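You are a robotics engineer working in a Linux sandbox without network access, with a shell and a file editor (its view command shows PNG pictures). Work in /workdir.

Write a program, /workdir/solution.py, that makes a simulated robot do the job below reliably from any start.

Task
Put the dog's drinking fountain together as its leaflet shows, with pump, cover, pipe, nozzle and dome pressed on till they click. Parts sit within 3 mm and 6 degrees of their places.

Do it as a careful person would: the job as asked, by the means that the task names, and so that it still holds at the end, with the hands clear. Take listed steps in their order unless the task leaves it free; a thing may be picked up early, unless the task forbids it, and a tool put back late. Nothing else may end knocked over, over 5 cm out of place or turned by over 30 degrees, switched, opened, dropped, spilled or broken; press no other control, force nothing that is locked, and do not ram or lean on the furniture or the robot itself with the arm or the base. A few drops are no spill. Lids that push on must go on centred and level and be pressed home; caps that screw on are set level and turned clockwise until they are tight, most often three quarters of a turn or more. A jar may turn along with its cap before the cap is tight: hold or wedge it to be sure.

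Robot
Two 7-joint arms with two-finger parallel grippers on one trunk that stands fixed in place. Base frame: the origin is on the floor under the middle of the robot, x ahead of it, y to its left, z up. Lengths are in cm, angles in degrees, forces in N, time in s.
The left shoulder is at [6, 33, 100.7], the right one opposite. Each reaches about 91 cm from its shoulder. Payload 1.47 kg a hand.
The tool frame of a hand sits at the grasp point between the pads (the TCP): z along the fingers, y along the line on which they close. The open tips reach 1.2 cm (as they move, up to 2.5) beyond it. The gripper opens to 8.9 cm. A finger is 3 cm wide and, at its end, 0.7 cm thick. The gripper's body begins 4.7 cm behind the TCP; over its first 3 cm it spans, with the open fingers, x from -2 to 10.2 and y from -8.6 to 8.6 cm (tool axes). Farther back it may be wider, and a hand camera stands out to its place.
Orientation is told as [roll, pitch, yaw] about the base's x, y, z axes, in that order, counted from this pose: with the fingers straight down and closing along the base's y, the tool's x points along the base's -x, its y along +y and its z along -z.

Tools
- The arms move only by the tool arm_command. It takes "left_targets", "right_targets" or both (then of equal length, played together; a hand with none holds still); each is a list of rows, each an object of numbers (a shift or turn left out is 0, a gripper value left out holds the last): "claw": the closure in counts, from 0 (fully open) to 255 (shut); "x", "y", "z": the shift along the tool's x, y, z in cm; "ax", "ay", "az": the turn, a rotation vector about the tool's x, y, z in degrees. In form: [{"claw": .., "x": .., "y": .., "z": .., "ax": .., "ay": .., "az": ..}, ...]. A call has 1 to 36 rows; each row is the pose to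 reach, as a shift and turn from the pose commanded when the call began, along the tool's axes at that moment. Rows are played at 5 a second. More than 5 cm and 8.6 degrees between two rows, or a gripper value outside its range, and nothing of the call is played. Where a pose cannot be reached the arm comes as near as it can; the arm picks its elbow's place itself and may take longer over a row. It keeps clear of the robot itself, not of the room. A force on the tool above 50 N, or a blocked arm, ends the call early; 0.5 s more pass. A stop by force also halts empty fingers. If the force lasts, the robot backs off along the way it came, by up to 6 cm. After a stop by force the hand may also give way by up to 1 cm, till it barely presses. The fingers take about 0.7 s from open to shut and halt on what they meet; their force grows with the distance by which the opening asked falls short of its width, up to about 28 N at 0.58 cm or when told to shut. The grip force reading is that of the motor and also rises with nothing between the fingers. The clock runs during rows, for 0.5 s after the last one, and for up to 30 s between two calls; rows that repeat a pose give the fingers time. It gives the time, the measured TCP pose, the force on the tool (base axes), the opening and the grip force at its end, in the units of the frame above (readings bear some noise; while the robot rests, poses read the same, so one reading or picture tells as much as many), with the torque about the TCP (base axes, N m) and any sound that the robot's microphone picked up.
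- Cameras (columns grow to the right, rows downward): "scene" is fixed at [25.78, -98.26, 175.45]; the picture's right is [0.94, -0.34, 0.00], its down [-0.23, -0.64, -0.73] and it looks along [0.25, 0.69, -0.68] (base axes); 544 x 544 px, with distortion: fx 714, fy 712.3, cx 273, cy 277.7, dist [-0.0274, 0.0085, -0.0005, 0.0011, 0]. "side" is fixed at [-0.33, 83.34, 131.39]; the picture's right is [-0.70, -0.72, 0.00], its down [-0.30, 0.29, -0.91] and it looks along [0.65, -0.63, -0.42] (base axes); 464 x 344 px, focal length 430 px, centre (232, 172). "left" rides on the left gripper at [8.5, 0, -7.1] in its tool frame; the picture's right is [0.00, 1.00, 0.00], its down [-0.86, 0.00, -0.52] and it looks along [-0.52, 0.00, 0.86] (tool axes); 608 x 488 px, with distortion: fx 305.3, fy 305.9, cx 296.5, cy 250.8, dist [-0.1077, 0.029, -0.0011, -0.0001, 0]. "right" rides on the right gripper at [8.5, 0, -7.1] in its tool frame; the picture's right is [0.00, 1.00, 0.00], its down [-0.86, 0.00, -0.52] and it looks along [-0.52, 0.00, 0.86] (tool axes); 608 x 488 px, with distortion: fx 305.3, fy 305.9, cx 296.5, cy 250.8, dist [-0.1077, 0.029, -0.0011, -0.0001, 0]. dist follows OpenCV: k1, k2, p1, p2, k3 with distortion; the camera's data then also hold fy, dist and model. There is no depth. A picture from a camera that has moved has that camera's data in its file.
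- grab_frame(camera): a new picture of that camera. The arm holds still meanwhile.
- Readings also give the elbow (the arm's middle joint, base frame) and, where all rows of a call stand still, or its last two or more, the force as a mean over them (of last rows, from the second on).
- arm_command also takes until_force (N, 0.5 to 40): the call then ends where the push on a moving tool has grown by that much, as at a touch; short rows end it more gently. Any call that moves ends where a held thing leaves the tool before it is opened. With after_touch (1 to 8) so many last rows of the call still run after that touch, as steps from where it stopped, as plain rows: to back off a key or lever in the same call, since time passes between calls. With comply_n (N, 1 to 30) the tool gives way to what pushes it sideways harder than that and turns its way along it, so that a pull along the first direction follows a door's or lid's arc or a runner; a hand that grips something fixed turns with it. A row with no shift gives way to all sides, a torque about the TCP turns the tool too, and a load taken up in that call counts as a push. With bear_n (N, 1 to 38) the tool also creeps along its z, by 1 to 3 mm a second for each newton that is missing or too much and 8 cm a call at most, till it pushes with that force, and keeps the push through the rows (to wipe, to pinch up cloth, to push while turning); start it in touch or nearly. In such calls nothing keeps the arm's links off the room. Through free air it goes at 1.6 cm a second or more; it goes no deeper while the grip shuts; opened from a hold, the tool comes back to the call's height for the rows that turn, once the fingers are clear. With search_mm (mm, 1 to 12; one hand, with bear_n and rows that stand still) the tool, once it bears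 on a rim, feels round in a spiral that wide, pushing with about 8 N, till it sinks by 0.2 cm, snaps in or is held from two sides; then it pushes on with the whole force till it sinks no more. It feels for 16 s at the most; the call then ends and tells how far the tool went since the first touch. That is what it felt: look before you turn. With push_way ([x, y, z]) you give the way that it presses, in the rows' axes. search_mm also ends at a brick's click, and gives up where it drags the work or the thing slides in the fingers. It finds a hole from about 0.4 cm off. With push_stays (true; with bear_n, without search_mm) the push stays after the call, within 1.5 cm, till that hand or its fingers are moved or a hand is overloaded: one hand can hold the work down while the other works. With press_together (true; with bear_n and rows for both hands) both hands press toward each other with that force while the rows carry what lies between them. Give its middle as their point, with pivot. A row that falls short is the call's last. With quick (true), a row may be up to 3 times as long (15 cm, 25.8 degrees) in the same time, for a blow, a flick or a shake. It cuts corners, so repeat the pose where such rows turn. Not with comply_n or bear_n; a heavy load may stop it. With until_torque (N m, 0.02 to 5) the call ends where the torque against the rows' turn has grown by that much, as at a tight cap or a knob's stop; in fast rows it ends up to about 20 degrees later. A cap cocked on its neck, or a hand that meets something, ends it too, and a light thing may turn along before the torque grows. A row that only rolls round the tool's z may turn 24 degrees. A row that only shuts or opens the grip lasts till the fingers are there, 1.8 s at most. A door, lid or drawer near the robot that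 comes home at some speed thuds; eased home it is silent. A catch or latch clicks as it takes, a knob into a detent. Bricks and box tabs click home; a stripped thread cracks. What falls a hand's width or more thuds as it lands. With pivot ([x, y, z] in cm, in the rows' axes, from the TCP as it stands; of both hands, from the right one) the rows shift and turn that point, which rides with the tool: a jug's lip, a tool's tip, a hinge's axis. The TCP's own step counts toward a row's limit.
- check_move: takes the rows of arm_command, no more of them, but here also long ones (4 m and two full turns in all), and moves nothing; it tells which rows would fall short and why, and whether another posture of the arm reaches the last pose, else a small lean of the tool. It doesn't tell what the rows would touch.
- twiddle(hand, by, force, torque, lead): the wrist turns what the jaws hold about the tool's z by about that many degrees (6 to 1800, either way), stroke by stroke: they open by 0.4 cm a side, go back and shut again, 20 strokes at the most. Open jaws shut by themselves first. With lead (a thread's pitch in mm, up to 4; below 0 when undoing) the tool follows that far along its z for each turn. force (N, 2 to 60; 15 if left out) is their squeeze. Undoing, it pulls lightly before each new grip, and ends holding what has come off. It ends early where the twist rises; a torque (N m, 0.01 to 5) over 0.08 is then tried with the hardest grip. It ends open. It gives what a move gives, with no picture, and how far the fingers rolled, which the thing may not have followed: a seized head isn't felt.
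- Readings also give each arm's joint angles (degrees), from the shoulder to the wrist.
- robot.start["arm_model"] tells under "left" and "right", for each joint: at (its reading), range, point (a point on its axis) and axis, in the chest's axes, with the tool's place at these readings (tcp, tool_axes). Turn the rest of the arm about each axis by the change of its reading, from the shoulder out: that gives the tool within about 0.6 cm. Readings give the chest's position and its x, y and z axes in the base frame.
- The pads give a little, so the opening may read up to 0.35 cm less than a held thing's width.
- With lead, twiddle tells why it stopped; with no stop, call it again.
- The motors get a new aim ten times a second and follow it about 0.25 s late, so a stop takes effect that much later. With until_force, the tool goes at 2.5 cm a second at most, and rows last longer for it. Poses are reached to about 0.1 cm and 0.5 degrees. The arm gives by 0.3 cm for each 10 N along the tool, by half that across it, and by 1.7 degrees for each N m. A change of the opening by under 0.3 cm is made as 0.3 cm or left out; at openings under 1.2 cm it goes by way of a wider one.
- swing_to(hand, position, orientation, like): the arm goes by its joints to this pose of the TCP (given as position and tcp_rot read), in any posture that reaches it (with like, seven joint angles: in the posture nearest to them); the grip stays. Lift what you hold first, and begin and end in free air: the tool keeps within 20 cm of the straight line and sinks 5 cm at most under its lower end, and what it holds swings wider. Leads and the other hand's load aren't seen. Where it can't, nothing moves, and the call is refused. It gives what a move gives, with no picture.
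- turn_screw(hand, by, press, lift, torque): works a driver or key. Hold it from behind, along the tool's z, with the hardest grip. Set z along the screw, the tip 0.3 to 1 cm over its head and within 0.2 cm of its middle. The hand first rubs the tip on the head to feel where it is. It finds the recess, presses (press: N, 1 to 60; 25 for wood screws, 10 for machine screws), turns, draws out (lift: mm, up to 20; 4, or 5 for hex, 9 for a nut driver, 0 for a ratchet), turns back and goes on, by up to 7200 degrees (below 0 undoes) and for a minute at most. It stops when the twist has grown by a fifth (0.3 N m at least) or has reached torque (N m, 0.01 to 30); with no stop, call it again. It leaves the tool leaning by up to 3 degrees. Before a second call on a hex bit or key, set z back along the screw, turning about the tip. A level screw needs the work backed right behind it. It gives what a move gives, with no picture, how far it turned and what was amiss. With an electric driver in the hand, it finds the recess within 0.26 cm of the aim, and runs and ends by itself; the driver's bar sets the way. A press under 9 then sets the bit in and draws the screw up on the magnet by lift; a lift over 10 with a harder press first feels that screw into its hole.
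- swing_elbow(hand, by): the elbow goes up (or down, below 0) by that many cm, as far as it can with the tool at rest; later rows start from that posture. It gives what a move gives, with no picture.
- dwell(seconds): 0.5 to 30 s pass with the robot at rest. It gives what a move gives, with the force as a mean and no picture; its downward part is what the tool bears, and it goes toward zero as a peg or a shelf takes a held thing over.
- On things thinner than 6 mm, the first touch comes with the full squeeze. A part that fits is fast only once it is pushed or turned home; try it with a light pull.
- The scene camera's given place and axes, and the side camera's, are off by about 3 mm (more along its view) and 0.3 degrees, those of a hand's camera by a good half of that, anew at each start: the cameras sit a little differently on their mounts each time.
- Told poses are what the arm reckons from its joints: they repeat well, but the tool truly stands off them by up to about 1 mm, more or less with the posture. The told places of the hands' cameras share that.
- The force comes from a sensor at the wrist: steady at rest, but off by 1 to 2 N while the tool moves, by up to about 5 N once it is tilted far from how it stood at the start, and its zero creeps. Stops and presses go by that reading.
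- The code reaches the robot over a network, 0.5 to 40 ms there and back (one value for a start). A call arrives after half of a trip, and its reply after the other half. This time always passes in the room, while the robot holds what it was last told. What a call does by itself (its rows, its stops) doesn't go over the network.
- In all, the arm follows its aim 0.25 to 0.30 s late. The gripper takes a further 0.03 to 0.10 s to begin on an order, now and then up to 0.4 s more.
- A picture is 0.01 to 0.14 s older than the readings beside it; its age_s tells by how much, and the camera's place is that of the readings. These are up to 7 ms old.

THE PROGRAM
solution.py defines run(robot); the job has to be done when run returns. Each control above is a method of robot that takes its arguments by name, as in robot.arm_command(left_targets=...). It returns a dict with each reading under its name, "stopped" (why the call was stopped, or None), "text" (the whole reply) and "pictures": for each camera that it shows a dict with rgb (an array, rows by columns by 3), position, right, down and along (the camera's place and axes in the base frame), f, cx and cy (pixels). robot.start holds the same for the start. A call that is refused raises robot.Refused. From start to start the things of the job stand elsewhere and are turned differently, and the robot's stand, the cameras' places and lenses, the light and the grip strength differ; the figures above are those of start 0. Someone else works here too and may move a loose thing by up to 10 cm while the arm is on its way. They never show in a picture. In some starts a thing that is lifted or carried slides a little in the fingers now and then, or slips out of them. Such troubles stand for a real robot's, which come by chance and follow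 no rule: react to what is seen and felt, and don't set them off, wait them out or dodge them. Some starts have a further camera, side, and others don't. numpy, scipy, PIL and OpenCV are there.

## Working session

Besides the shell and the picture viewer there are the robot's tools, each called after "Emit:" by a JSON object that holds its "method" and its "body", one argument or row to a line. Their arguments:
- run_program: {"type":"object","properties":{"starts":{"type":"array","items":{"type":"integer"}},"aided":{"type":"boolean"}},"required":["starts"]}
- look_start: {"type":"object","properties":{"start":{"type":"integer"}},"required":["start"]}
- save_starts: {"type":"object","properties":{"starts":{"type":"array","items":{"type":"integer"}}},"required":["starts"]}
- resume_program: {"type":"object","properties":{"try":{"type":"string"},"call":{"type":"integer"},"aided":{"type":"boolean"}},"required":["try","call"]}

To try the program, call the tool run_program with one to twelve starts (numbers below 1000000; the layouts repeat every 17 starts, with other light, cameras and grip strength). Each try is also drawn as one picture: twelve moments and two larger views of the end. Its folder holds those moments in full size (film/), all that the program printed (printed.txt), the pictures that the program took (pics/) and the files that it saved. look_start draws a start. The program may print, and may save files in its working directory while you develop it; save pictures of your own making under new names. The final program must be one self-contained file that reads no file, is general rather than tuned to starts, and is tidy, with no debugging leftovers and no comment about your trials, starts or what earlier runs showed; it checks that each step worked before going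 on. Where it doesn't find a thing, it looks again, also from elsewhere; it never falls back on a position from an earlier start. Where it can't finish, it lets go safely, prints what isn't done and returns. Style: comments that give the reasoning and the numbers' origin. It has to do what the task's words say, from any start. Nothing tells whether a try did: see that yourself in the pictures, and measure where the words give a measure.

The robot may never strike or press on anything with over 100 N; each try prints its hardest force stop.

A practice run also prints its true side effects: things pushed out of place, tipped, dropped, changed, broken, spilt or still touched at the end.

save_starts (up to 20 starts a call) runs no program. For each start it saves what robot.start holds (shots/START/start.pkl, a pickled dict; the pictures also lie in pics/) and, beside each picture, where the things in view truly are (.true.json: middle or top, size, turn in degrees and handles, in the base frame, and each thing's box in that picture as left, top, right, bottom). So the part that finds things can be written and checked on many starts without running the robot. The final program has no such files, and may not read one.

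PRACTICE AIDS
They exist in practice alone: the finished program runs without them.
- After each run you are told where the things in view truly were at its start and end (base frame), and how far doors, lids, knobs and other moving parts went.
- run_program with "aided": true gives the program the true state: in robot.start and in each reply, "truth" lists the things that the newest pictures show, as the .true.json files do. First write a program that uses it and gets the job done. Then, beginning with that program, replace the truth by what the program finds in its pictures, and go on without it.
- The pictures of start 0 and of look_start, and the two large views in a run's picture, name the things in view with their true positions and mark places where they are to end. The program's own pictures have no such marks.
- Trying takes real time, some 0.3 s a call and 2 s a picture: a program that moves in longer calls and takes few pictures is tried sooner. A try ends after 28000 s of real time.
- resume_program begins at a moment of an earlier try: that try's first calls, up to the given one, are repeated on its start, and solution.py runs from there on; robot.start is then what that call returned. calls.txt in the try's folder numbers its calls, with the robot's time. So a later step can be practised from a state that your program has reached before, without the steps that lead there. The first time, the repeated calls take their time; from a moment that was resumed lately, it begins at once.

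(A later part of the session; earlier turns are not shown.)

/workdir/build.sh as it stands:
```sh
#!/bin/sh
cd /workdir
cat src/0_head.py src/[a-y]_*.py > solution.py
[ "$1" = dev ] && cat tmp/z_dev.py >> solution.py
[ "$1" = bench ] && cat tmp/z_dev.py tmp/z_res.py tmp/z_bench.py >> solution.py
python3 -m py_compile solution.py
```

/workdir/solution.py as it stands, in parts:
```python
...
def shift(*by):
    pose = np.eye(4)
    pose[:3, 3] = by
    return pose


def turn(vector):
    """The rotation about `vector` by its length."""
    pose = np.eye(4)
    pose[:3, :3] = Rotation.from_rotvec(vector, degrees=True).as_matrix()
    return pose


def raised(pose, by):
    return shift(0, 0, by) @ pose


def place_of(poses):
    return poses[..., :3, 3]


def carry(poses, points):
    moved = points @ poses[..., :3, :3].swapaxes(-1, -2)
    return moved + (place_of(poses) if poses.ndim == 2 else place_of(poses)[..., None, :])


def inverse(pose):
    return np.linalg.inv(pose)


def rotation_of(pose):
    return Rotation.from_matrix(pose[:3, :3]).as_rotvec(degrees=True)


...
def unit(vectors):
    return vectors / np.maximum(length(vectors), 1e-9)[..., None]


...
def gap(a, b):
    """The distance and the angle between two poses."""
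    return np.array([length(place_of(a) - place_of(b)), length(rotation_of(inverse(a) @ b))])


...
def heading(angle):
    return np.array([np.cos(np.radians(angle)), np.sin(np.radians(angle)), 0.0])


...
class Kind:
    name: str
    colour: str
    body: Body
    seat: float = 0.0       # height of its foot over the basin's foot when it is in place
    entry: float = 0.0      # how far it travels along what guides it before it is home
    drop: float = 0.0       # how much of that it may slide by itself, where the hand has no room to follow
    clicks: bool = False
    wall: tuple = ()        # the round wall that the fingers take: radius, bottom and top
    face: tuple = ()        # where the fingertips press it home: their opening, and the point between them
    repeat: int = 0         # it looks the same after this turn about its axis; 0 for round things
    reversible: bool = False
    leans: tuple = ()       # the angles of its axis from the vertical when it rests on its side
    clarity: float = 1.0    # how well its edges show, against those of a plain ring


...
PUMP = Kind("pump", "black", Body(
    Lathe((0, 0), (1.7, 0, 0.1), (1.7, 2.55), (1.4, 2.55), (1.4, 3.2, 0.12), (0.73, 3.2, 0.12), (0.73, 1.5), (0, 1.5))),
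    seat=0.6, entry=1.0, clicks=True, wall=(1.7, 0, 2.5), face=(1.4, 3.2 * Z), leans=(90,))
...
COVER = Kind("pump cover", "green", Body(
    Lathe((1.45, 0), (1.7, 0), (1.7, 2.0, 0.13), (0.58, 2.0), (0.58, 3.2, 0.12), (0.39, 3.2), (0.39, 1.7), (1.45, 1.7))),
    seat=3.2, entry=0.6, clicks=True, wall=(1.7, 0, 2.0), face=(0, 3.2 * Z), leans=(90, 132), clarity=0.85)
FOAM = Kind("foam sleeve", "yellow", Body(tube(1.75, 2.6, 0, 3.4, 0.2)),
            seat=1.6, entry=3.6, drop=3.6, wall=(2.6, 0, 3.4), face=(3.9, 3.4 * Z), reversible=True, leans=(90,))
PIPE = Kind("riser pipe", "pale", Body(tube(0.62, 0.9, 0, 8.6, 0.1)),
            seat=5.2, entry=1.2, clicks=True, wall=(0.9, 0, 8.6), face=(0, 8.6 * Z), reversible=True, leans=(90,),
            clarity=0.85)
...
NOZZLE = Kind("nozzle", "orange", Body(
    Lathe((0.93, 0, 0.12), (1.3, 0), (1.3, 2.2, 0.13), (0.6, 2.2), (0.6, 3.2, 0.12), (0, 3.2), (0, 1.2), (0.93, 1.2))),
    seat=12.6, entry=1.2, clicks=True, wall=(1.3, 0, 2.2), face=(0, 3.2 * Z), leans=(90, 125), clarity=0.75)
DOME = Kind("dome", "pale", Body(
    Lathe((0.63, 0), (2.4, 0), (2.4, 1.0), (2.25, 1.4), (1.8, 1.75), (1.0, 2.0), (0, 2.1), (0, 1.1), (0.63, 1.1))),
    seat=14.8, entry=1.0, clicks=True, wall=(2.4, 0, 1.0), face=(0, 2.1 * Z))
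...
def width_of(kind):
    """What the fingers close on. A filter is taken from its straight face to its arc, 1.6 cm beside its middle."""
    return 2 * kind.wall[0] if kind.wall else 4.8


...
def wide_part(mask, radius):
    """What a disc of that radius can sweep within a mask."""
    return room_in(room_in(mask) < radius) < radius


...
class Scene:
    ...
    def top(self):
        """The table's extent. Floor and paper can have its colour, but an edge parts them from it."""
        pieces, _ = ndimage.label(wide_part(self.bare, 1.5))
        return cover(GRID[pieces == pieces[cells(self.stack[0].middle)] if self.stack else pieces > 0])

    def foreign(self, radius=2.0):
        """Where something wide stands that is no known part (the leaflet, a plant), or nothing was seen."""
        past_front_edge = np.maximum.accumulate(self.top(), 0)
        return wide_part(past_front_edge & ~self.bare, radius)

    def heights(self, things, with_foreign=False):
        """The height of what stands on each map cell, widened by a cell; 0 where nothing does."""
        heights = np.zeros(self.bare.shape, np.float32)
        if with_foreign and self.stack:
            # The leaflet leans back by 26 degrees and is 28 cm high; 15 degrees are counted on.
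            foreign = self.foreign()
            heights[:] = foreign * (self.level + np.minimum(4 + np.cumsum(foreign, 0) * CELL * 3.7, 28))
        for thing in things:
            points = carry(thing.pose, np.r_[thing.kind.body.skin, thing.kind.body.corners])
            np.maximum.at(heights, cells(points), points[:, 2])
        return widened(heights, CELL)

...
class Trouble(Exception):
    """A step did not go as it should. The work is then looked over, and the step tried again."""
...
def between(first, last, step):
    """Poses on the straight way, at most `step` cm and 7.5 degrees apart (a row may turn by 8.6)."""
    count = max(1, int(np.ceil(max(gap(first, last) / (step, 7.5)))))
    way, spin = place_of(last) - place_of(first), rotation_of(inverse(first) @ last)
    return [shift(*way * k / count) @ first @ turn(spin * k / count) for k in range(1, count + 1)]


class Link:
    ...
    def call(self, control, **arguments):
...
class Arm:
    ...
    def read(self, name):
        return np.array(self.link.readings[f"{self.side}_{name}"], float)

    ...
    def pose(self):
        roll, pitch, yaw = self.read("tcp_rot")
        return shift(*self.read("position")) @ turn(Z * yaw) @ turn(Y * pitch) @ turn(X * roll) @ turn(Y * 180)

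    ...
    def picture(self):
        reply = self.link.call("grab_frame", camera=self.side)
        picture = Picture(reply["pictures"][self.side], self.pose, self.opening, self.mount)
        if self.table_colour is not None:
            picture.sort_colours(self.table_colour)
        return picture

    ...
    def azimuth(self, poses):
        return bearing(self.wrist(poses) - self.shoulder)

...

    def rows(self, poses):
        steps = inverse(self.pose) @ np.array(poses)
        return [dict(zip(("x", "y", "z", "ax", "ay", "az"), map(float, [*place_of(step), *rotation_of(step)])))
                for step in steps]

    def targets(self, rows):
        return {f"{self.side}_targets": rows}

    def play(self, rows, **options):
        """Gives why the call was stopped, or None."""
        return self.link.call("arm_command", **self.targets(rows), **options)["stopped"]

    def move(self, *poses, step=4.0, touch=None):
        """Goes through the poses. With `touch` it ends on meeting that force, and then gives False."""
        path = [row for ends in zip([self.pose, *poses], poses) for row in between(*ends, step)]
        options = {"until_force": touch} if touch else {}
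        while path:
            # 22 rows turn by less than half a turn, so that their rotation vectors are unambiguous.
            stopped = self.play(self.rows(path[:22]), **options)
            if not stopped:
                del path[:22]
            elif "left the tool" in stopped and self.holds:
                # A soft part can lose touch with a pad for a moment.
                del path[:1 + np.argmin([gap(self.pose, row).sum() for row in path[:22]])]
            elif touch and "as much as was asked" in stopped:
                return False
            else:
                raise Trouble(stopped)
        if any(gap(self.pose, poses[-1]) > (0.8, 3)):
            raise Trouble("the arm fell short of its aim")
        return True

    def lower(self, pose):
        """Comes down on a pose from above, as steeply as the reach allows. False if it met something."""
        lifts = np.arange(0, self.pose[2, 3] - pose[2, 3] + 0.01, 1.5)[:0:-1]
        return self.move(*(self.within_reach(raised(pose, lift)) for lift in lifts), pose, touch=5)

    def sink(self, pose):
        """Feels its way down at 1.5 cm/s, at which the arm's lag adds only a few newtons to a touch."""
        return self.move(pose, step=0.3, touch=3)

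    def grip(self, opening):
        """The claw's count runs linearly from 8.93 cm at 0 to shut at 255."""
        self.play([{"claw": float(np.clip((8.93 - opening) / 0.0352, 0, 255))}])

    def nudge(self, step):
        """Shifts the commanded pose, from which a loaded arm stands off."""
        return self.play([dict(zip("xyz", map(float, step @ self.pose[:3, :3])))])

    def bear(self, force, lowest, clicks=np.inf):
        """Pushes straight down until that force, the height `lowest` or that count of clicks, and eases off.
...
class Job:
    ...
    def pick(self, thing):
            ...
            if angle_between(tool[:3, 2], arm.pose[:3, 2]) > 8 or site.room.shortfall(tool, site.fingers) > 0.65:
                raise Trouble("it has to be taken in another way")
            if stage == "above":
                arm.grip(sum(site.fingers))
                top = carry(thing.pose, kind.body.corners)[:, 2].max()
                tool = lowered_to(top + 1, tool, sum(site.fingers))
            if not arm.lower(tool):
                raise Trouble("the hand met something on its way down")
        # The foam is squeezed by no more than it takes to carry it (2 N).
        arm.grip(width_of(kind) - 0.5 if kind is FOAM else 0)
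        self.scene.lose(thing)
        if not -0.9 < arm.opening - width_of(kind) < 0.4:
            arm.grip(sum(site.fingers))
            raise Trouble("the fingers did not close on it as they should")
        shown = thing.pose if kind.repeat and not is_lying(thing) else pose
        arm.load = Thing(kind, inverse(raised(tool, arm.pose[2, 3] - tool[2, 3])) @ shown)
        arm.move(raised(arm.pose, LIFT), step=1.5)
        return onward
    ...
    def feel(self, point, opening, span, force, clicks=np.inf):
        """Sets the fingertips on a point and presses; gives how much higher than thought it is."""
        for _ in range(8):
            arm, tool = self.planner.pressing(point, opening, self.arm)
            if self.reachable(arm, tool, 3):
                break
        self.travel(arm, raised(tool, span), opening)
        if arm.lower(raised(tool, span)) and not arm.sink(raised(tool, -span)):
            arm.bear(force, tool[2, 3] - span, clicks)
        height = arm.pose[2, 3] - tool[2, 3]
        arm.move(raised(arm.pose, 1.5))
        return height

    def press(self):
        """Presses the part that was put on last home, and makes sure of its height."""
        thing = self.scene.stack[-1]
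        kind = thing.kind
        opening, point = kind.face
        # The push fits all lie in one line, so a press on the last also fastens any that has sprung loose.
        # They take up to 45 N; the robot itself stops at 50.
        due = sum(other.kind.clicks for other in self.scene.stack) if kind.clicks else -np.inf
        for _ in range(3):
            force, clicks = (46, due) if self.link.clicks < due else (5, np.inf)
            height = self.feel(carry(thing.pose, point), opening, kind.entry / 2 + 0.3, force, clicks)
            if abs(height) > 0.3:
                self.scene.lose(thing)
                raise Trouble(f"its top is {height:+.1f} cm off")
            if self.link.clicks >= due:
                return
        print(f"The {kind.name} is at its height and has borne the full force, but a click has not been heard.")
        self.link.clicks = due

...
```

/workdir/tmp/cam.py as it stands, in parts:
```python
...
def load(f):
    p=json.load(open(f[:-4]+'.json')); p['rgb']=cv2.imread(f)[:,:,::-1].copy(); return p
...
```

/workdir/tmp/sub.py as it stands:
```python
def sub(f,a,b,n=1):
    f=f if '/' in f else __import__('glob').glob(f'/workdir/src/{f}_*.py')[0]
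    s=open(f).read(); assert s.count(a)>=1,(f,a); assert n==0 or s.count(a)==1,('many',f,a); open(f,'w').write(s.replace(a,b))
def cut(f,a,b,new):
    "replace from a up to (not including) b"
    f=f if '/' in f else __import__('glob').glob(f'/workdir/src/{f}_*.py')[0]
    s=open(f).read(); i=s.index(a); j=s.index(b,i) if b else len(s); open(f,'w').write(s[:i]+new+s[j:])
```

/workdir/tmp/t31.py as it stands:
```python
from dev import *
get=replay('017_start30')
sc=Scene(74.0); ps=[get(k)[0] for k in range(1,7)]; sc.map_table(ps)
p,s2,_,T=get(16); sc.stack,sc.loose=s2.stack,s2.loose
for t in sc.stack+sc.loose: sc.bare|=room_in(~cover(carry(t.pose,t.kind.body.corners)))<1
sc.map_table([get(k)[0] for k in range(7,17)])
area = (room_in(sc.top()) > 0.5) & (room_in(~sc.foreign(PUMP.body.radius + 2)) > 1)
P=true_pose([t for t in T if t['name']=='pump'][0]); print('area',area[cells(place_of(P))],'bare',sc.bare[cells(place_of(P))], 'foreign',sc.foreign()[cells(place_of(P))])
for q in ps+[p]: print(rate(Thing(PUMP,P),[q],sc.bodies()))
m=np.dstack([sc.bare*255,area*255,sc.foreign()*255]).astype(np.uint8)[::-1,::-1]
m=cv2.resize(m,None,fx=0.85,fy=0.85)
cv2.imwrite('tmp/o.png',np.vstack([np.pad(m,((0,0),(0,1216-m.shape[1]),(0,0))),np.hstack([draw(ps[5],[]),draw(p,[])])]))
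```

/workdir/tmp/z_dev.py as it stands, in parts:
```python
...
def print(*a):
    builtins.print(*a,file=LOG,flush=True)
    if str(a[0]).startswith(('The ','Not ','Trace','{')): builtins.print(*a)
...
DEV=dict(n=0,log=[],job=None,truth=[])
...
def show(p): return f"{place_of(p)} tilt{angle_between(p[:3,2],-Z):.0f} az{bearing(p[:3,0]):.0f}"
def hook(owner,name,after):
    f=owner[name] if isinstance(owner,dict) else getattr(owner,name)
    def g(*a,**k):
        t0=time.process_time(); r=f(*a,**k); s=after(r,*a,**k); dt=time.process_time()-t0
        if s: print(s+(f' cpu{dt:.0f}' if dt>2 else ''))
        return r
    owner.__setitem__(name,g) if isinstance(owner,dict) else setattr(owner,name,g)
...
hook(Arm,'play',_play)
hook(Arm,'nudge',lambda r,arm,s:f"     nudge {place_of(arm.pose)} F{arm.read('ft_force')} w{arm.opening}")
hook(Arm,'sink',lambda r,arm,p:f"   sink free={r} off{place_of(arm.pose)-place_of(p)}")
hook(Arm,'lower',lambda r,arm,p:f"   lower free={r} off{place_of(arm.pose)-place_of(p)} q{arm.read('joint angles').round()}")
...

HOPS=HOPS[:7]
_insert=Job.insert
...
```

```bash
cd /workdir; cat > tmp/ed.py <<'E'
from sub import *
cut('d','    def foreign(self','    def heights','''    def foreign(self, radius=2.0):
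        """Where something wide stands that is no known part (the leaflet, a plant), or nothing was seen.

        A patch that the table's top surrounds is shade or a part, unless it is wider than those are.
        """
        unknown = wide_part(np.maximum.accumulate(self.top(), 0) & ~self.bare, radius)
        pieces, _ = ndimage.label(unknown)
        return unknown & np.isin(pieces, pieces[-1]) | wide_part(unknown, 6)

''')
sub('b','''    clicks: bool = False
''','''    clicks: bool = False
    give: float = 0.0       # how far it yields to a light touch of about 2 N
''')
sub('b','seat=1.6, entry=3.6, drop=3.6, wall=(2.6, 0, 3.4), face=(3.9, 3.4 * Z), reversible=True, leans=(90,))',
 'seat=1.6, entry=3.6, drop=3.6, give=0.5, wall=(2.6, 0, 3.4), face=(3.9, 3.4 * Z), reversible=True,\n            leans=(90,))')
sub('b','face=(0, 8.6 * Z)','face=(0.7, 8.6 * Z)')
sub('g','''        # The foam is squeezed by no more than it takes to carry it (2 N).
        arm.grip(width_of(kind) - 0.5 if kind is FOAM else 0)''','''        # A soft part is squeezed by no more than it takes to carry it.
        arm.grip(width_of(kind) - kind.give if kind.give else 0)''')
sub('g','if abs(height) > 0.3:','if not -0.3 - kind.give < height < 0.3:')
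cut('e','    def rows(self','    def targets','''    def rows(self, poses, origin=None):
        steps = inverse(self.pose if origin is None else origin) @ np.array(poses)
        return [dict(zip(("x", "y", "z", "ax", "ay", "az"), map(float, [*place_of(step), *rotation_of(step)])))
                for step in steps]

''')
cut('e','    def move(self','    def lower','''    def move(self, *poses, step=4.0, touch=None):
        """Goes through the poses. With `touch` it ends on meeting that force, and then gives False."""
        options = {"until_force": touch} if touch else {}
        for _ in range(3):
            path = [row for ends in zip([self.pose, *poses], poses) for row in between(*ends, step)]
            while path:
                # 22 rows turn by less than half a turn, so that their rotation vectors are unambiguous.
                stopped = self.play(self.rows(path[:22]), **options)
                if not stopped:
                    del path[:22]
                elif "left the tool" in stopped and self.holds:
                    # A soft part can lose touch with a pad for a moment.
                    del path[:1 + np.argmin([gap(self.pose, row).sum() for row in path[:22]])]
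                elif touch and "as much as was asked" in stopped:
                    return False
                else:
                    raise Trouble(stopped)
            miss, poses = gap(self.pose, poses[-1]), poses[-1:]
            if all(miss < (0.8, 3)):
                return True
            if any(miss > (2, 6)):
                break
        raise Trouble("the arm fell short of its aim")

''')
cut('e','    def nudge(self',None,'''    def bear(self, force, lowest, clicks=np.inf, steady=False):
        """Pushes straight down until that force, the height `lowest` or that count of clicks, and eases off.

        The arm is a spring of about 11 N/cm that skids outward by a quarter of what it is bent. The steps
        make up for that and yield to sideways force, which would shove the basin or lever a part off.
        A part that can tip gives no such force, so a `steady` hand also keeps to its place.
        """
        start = aim = self.pose
        unloaded, inward, trim = self.read("ft_force"), -heading(self.azimuth(start)), np.zeros(3)
        for _ in range(25):
            felt, drift = self.read("ft_force") - unloaded, place_of(self.pose) - place_of(start)
            if felt[2] >= force or self.pose[2, 3] <= lowest or self.link.clicks >= clicks:
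                break
            bent = self.pose[2, 3] - aim[2, 3] + np.clip((force - felt[2]) / 15, 0.12, 0.45)
            trim += (0.02 * felt - 0.7 * steady * drift) * (1, 1, 0)
            last, aim = aim, aim @ turn(0.7 * rotation_of(inverse(self.pose) @ start))
            aim[:3, 3] = place_of(start) + trim + inward * bent / 4 + (drift[2] - bent) * Z
            if self.play(self.rows([aim], last)):
                return
        self.play(self.rows(between(aim, self.pose, 0.5), aim))
''')
sub('g','arm.bear(force, tool[2, 3] - span, clicks)','arm.bear(force, tool[2, 3] - span, clicks, steady=True)')
sub('/workdir/tmp/z_dev.py','''hook(Arm,'nudge',lambda r,arm,s:f"     nudge {place_of(arm.pose)} F{arm.read('ft_force')} w{arm.opening}")
''','''_bear=Arm.bear
def _b(s,*a,**k):
    DEV['b0']=s.pose; DEV['f0']=s.read('ft_force'); DEV['bent']=np.zeros(3)
    try: return _bear(s,*a,**k)
    finally: DEV['b0']=None
Arm.bear=_b
def _n(r,arm,rows,**k):
    if DEV.get('b0') is not None:
        DEV['bent']=DEV['bent']+DEV['b0'][:3,:3]@[rows[-1].get(c,0) for c in 'xyz']
        return f"     nudge d{place_of(arm.pose)-place_of(DEV['b0'])} r{gap(arm.pose,DEV['b0'])[1]:.1f} F{(arm.read('ft_force')-DEV['f0']).round(1)} c{DEV['bent']}"+(f" {k.get('bear_n')}" if k else '')
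hook(Arm,'play',_n)
''')
cut('/workdir/tmp/z_dev.py','HOPS=HOPS[:7]',None,'''hook(Job,'insert',lambda r,j,p,s:f"  INSERT {r} h{j.arm.pose[2,3]-(p@inverse(j.arm.load.pose))[2,3]:.2f}")
''')
E
(cd tmp; python3 ed.py)
cat > tmp/z_mini.py <<'E'

ORDER=(PUMP,COVER,PIPE,NOZZLE,DOME)
def tr(job,tag):
    job.arm.picture(); T={t['name']:t for t in DEV['truth']}; n=T.get('nozzle'); p=T.get('riser pipe')
    if n and p: print(f"The {tag}: noz {np.array(n['centre'])-[*p['centre'][:2],88.2]} tilt {n['tilt']} pipe z{p['centre'][2]} tilt {p['tilt']} clicks {job.link.clicks}")
def variant(job): return int(abs(job.link.robot.start['left_position'][0])*100)%4
_insert=Job.insert
def _ins(s,pose,stop):
    arm=s.arm
    if arm.load.kind is not NOZZLE: return _insert(s,pose,stop)
    tool=pose@inverse(arm.load.pose); v=variant(s); print('The variant',v,show(tool))
    arm.move(raised(tool,1.7)); arm.sink(tool); print('  touch',place_of(arm.pose)-place_of(tool))
    arm.bear(14 if v<3 else 6,tool[2,3]+0.1); print('The inhand',place_of(arm.pose)-place_of(tool))
    if v in (0,1) and arm.pose[2,3]-tool[2,3]>0.3:
        # twist or rock under about 10 N
        p0=arm.pose; inward=-heading(arm.azimuth(p0)); c=carry(p0@arm.load.pose,0.6*Z); bend=shift(*(inward*0.25-Z)*1.0)
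        spins=[Z*a for a in (0,4,8,4,0,-4,-8,-4,0)] if v==0 else [0*Z]+[heading(a)*2 for a in range(0,720,90)]+[0*Z]
        aim=p0; DEV['b0']=p0; DEV['f0']=arm.read('ft_force'); DEV['bent']=np.zeros(3)
        for sp in spins:
            last,aim=aim,bend@shift(*c)@turn(sp)@shift(*-c)@p0
            if arm.play(arm.rows(between(last,aim,0.4),last)): aim=arm.pose; break
        arm.play(arm.rows(between(aim,arm.pose,0.5),aim)); DEV['b0']=None
        print('The worked',place_of(arm.pose)-place_of(tool))
    tr(s,'in hand'); return True
Job.insert=_ins
_feel=Job.feel
def _f(s,point,opening,span,force,clicks=np.inf):
    h=_feel(s,point,opening,span,min(force,27),clicks)
    if s.scene.stack and s.scene.stack[-1].kind is NOZZLE: print('The feel',round(h,2),show(s.arm.pose)); tr(s,'pressed')
    if force>30 and (s.link.clicks<clicks or s.scene.stack[-1].kind is DOME):
        arm=s.arm; p0=arm.pose; z0=arm.pose[2,3]-1.5
        for opt in ({},{'comply_n':1}):
            arm.move(p0); arm.sink(raised(p0,-2.5)); way=unit(-heading(arm.azimuth(p0))*0.25-Z)@arm.pose[:3,:3]
            DEV['b0']=arm.pose; DEV['f0']=arm.read('ft_force'); DEV['bent']=np.zeros(3); t=s.link.readings['t']
            try: arm.play([{'z':0}]*6,bear_n=38,push_way=[float(x) for x in way],**opt)
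            except Trouble as e: print(e)
            print('   ',round(s.link.readings['t']-t,1),' | '.join(l for l in s.link.readings['text'].split('\n') if not l.startswith(('left','right','chest','truth')))[:300])
            arm.play([{'z':0}]*2); DEV['b0']=None; h2=h+arm.pose[2,3]-z0
            arm.move(p0)
            if s.scene.stack[-1].kind is not DOME: break
        if s.scene.stack[-1].kind is not DOME: h=h2; tr(s,'38 N')
    return h
Job.feel=_f
_leave=Job.leave
def _l(s):
    _leave(s)
    for arm in s.arms[variant(s)%2:][:1]:
        for like in ([150,-10,-170,120,0,70,0],[-30,10,0,120,0,70,0]):
            t=s.link.readings['t']; q=arm.read('joint angles')
            try: s.link.call('swing_to',hand=arm.side,position=arm.read('position').tolist(),orientation=arm.read('tcp_rot').tolist(),like=like)
            except Trouble as e: print(e)
            print('SWING',arm.side,q,arm.read('joint angles'),round(s.link.readings['t']-t,1),s.link.readings['stopped'])
Job.leave=_l
ATTEMPTS=2
E
./build.sh dev; cat tmp/z_mini.py >> solution.py; python3 -m py_compile solution.py; python3 tmp/t31.py | head -1
python3 - <<'E'
import glob,pickle
for f in sorted(glob.glob('/workdir/shots/*/start.pkl'),key=lambda f:int(f.split('/')[-2])):
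    s=pickle.load(open(f,'rb')); print(f.split('/')[-2],int(abs(s['left_position'][0])*100)%4,end='; ')
E
```

```text
area True bare False foreign False
0 0; 1 3; 2 1; 3 0; 4 3; 5 2; 6 3; 7 2; 8 0; 9 3; 10 1; 11 3; 12 3; 13 0; 14 3; 15 1; 16 2; 
```

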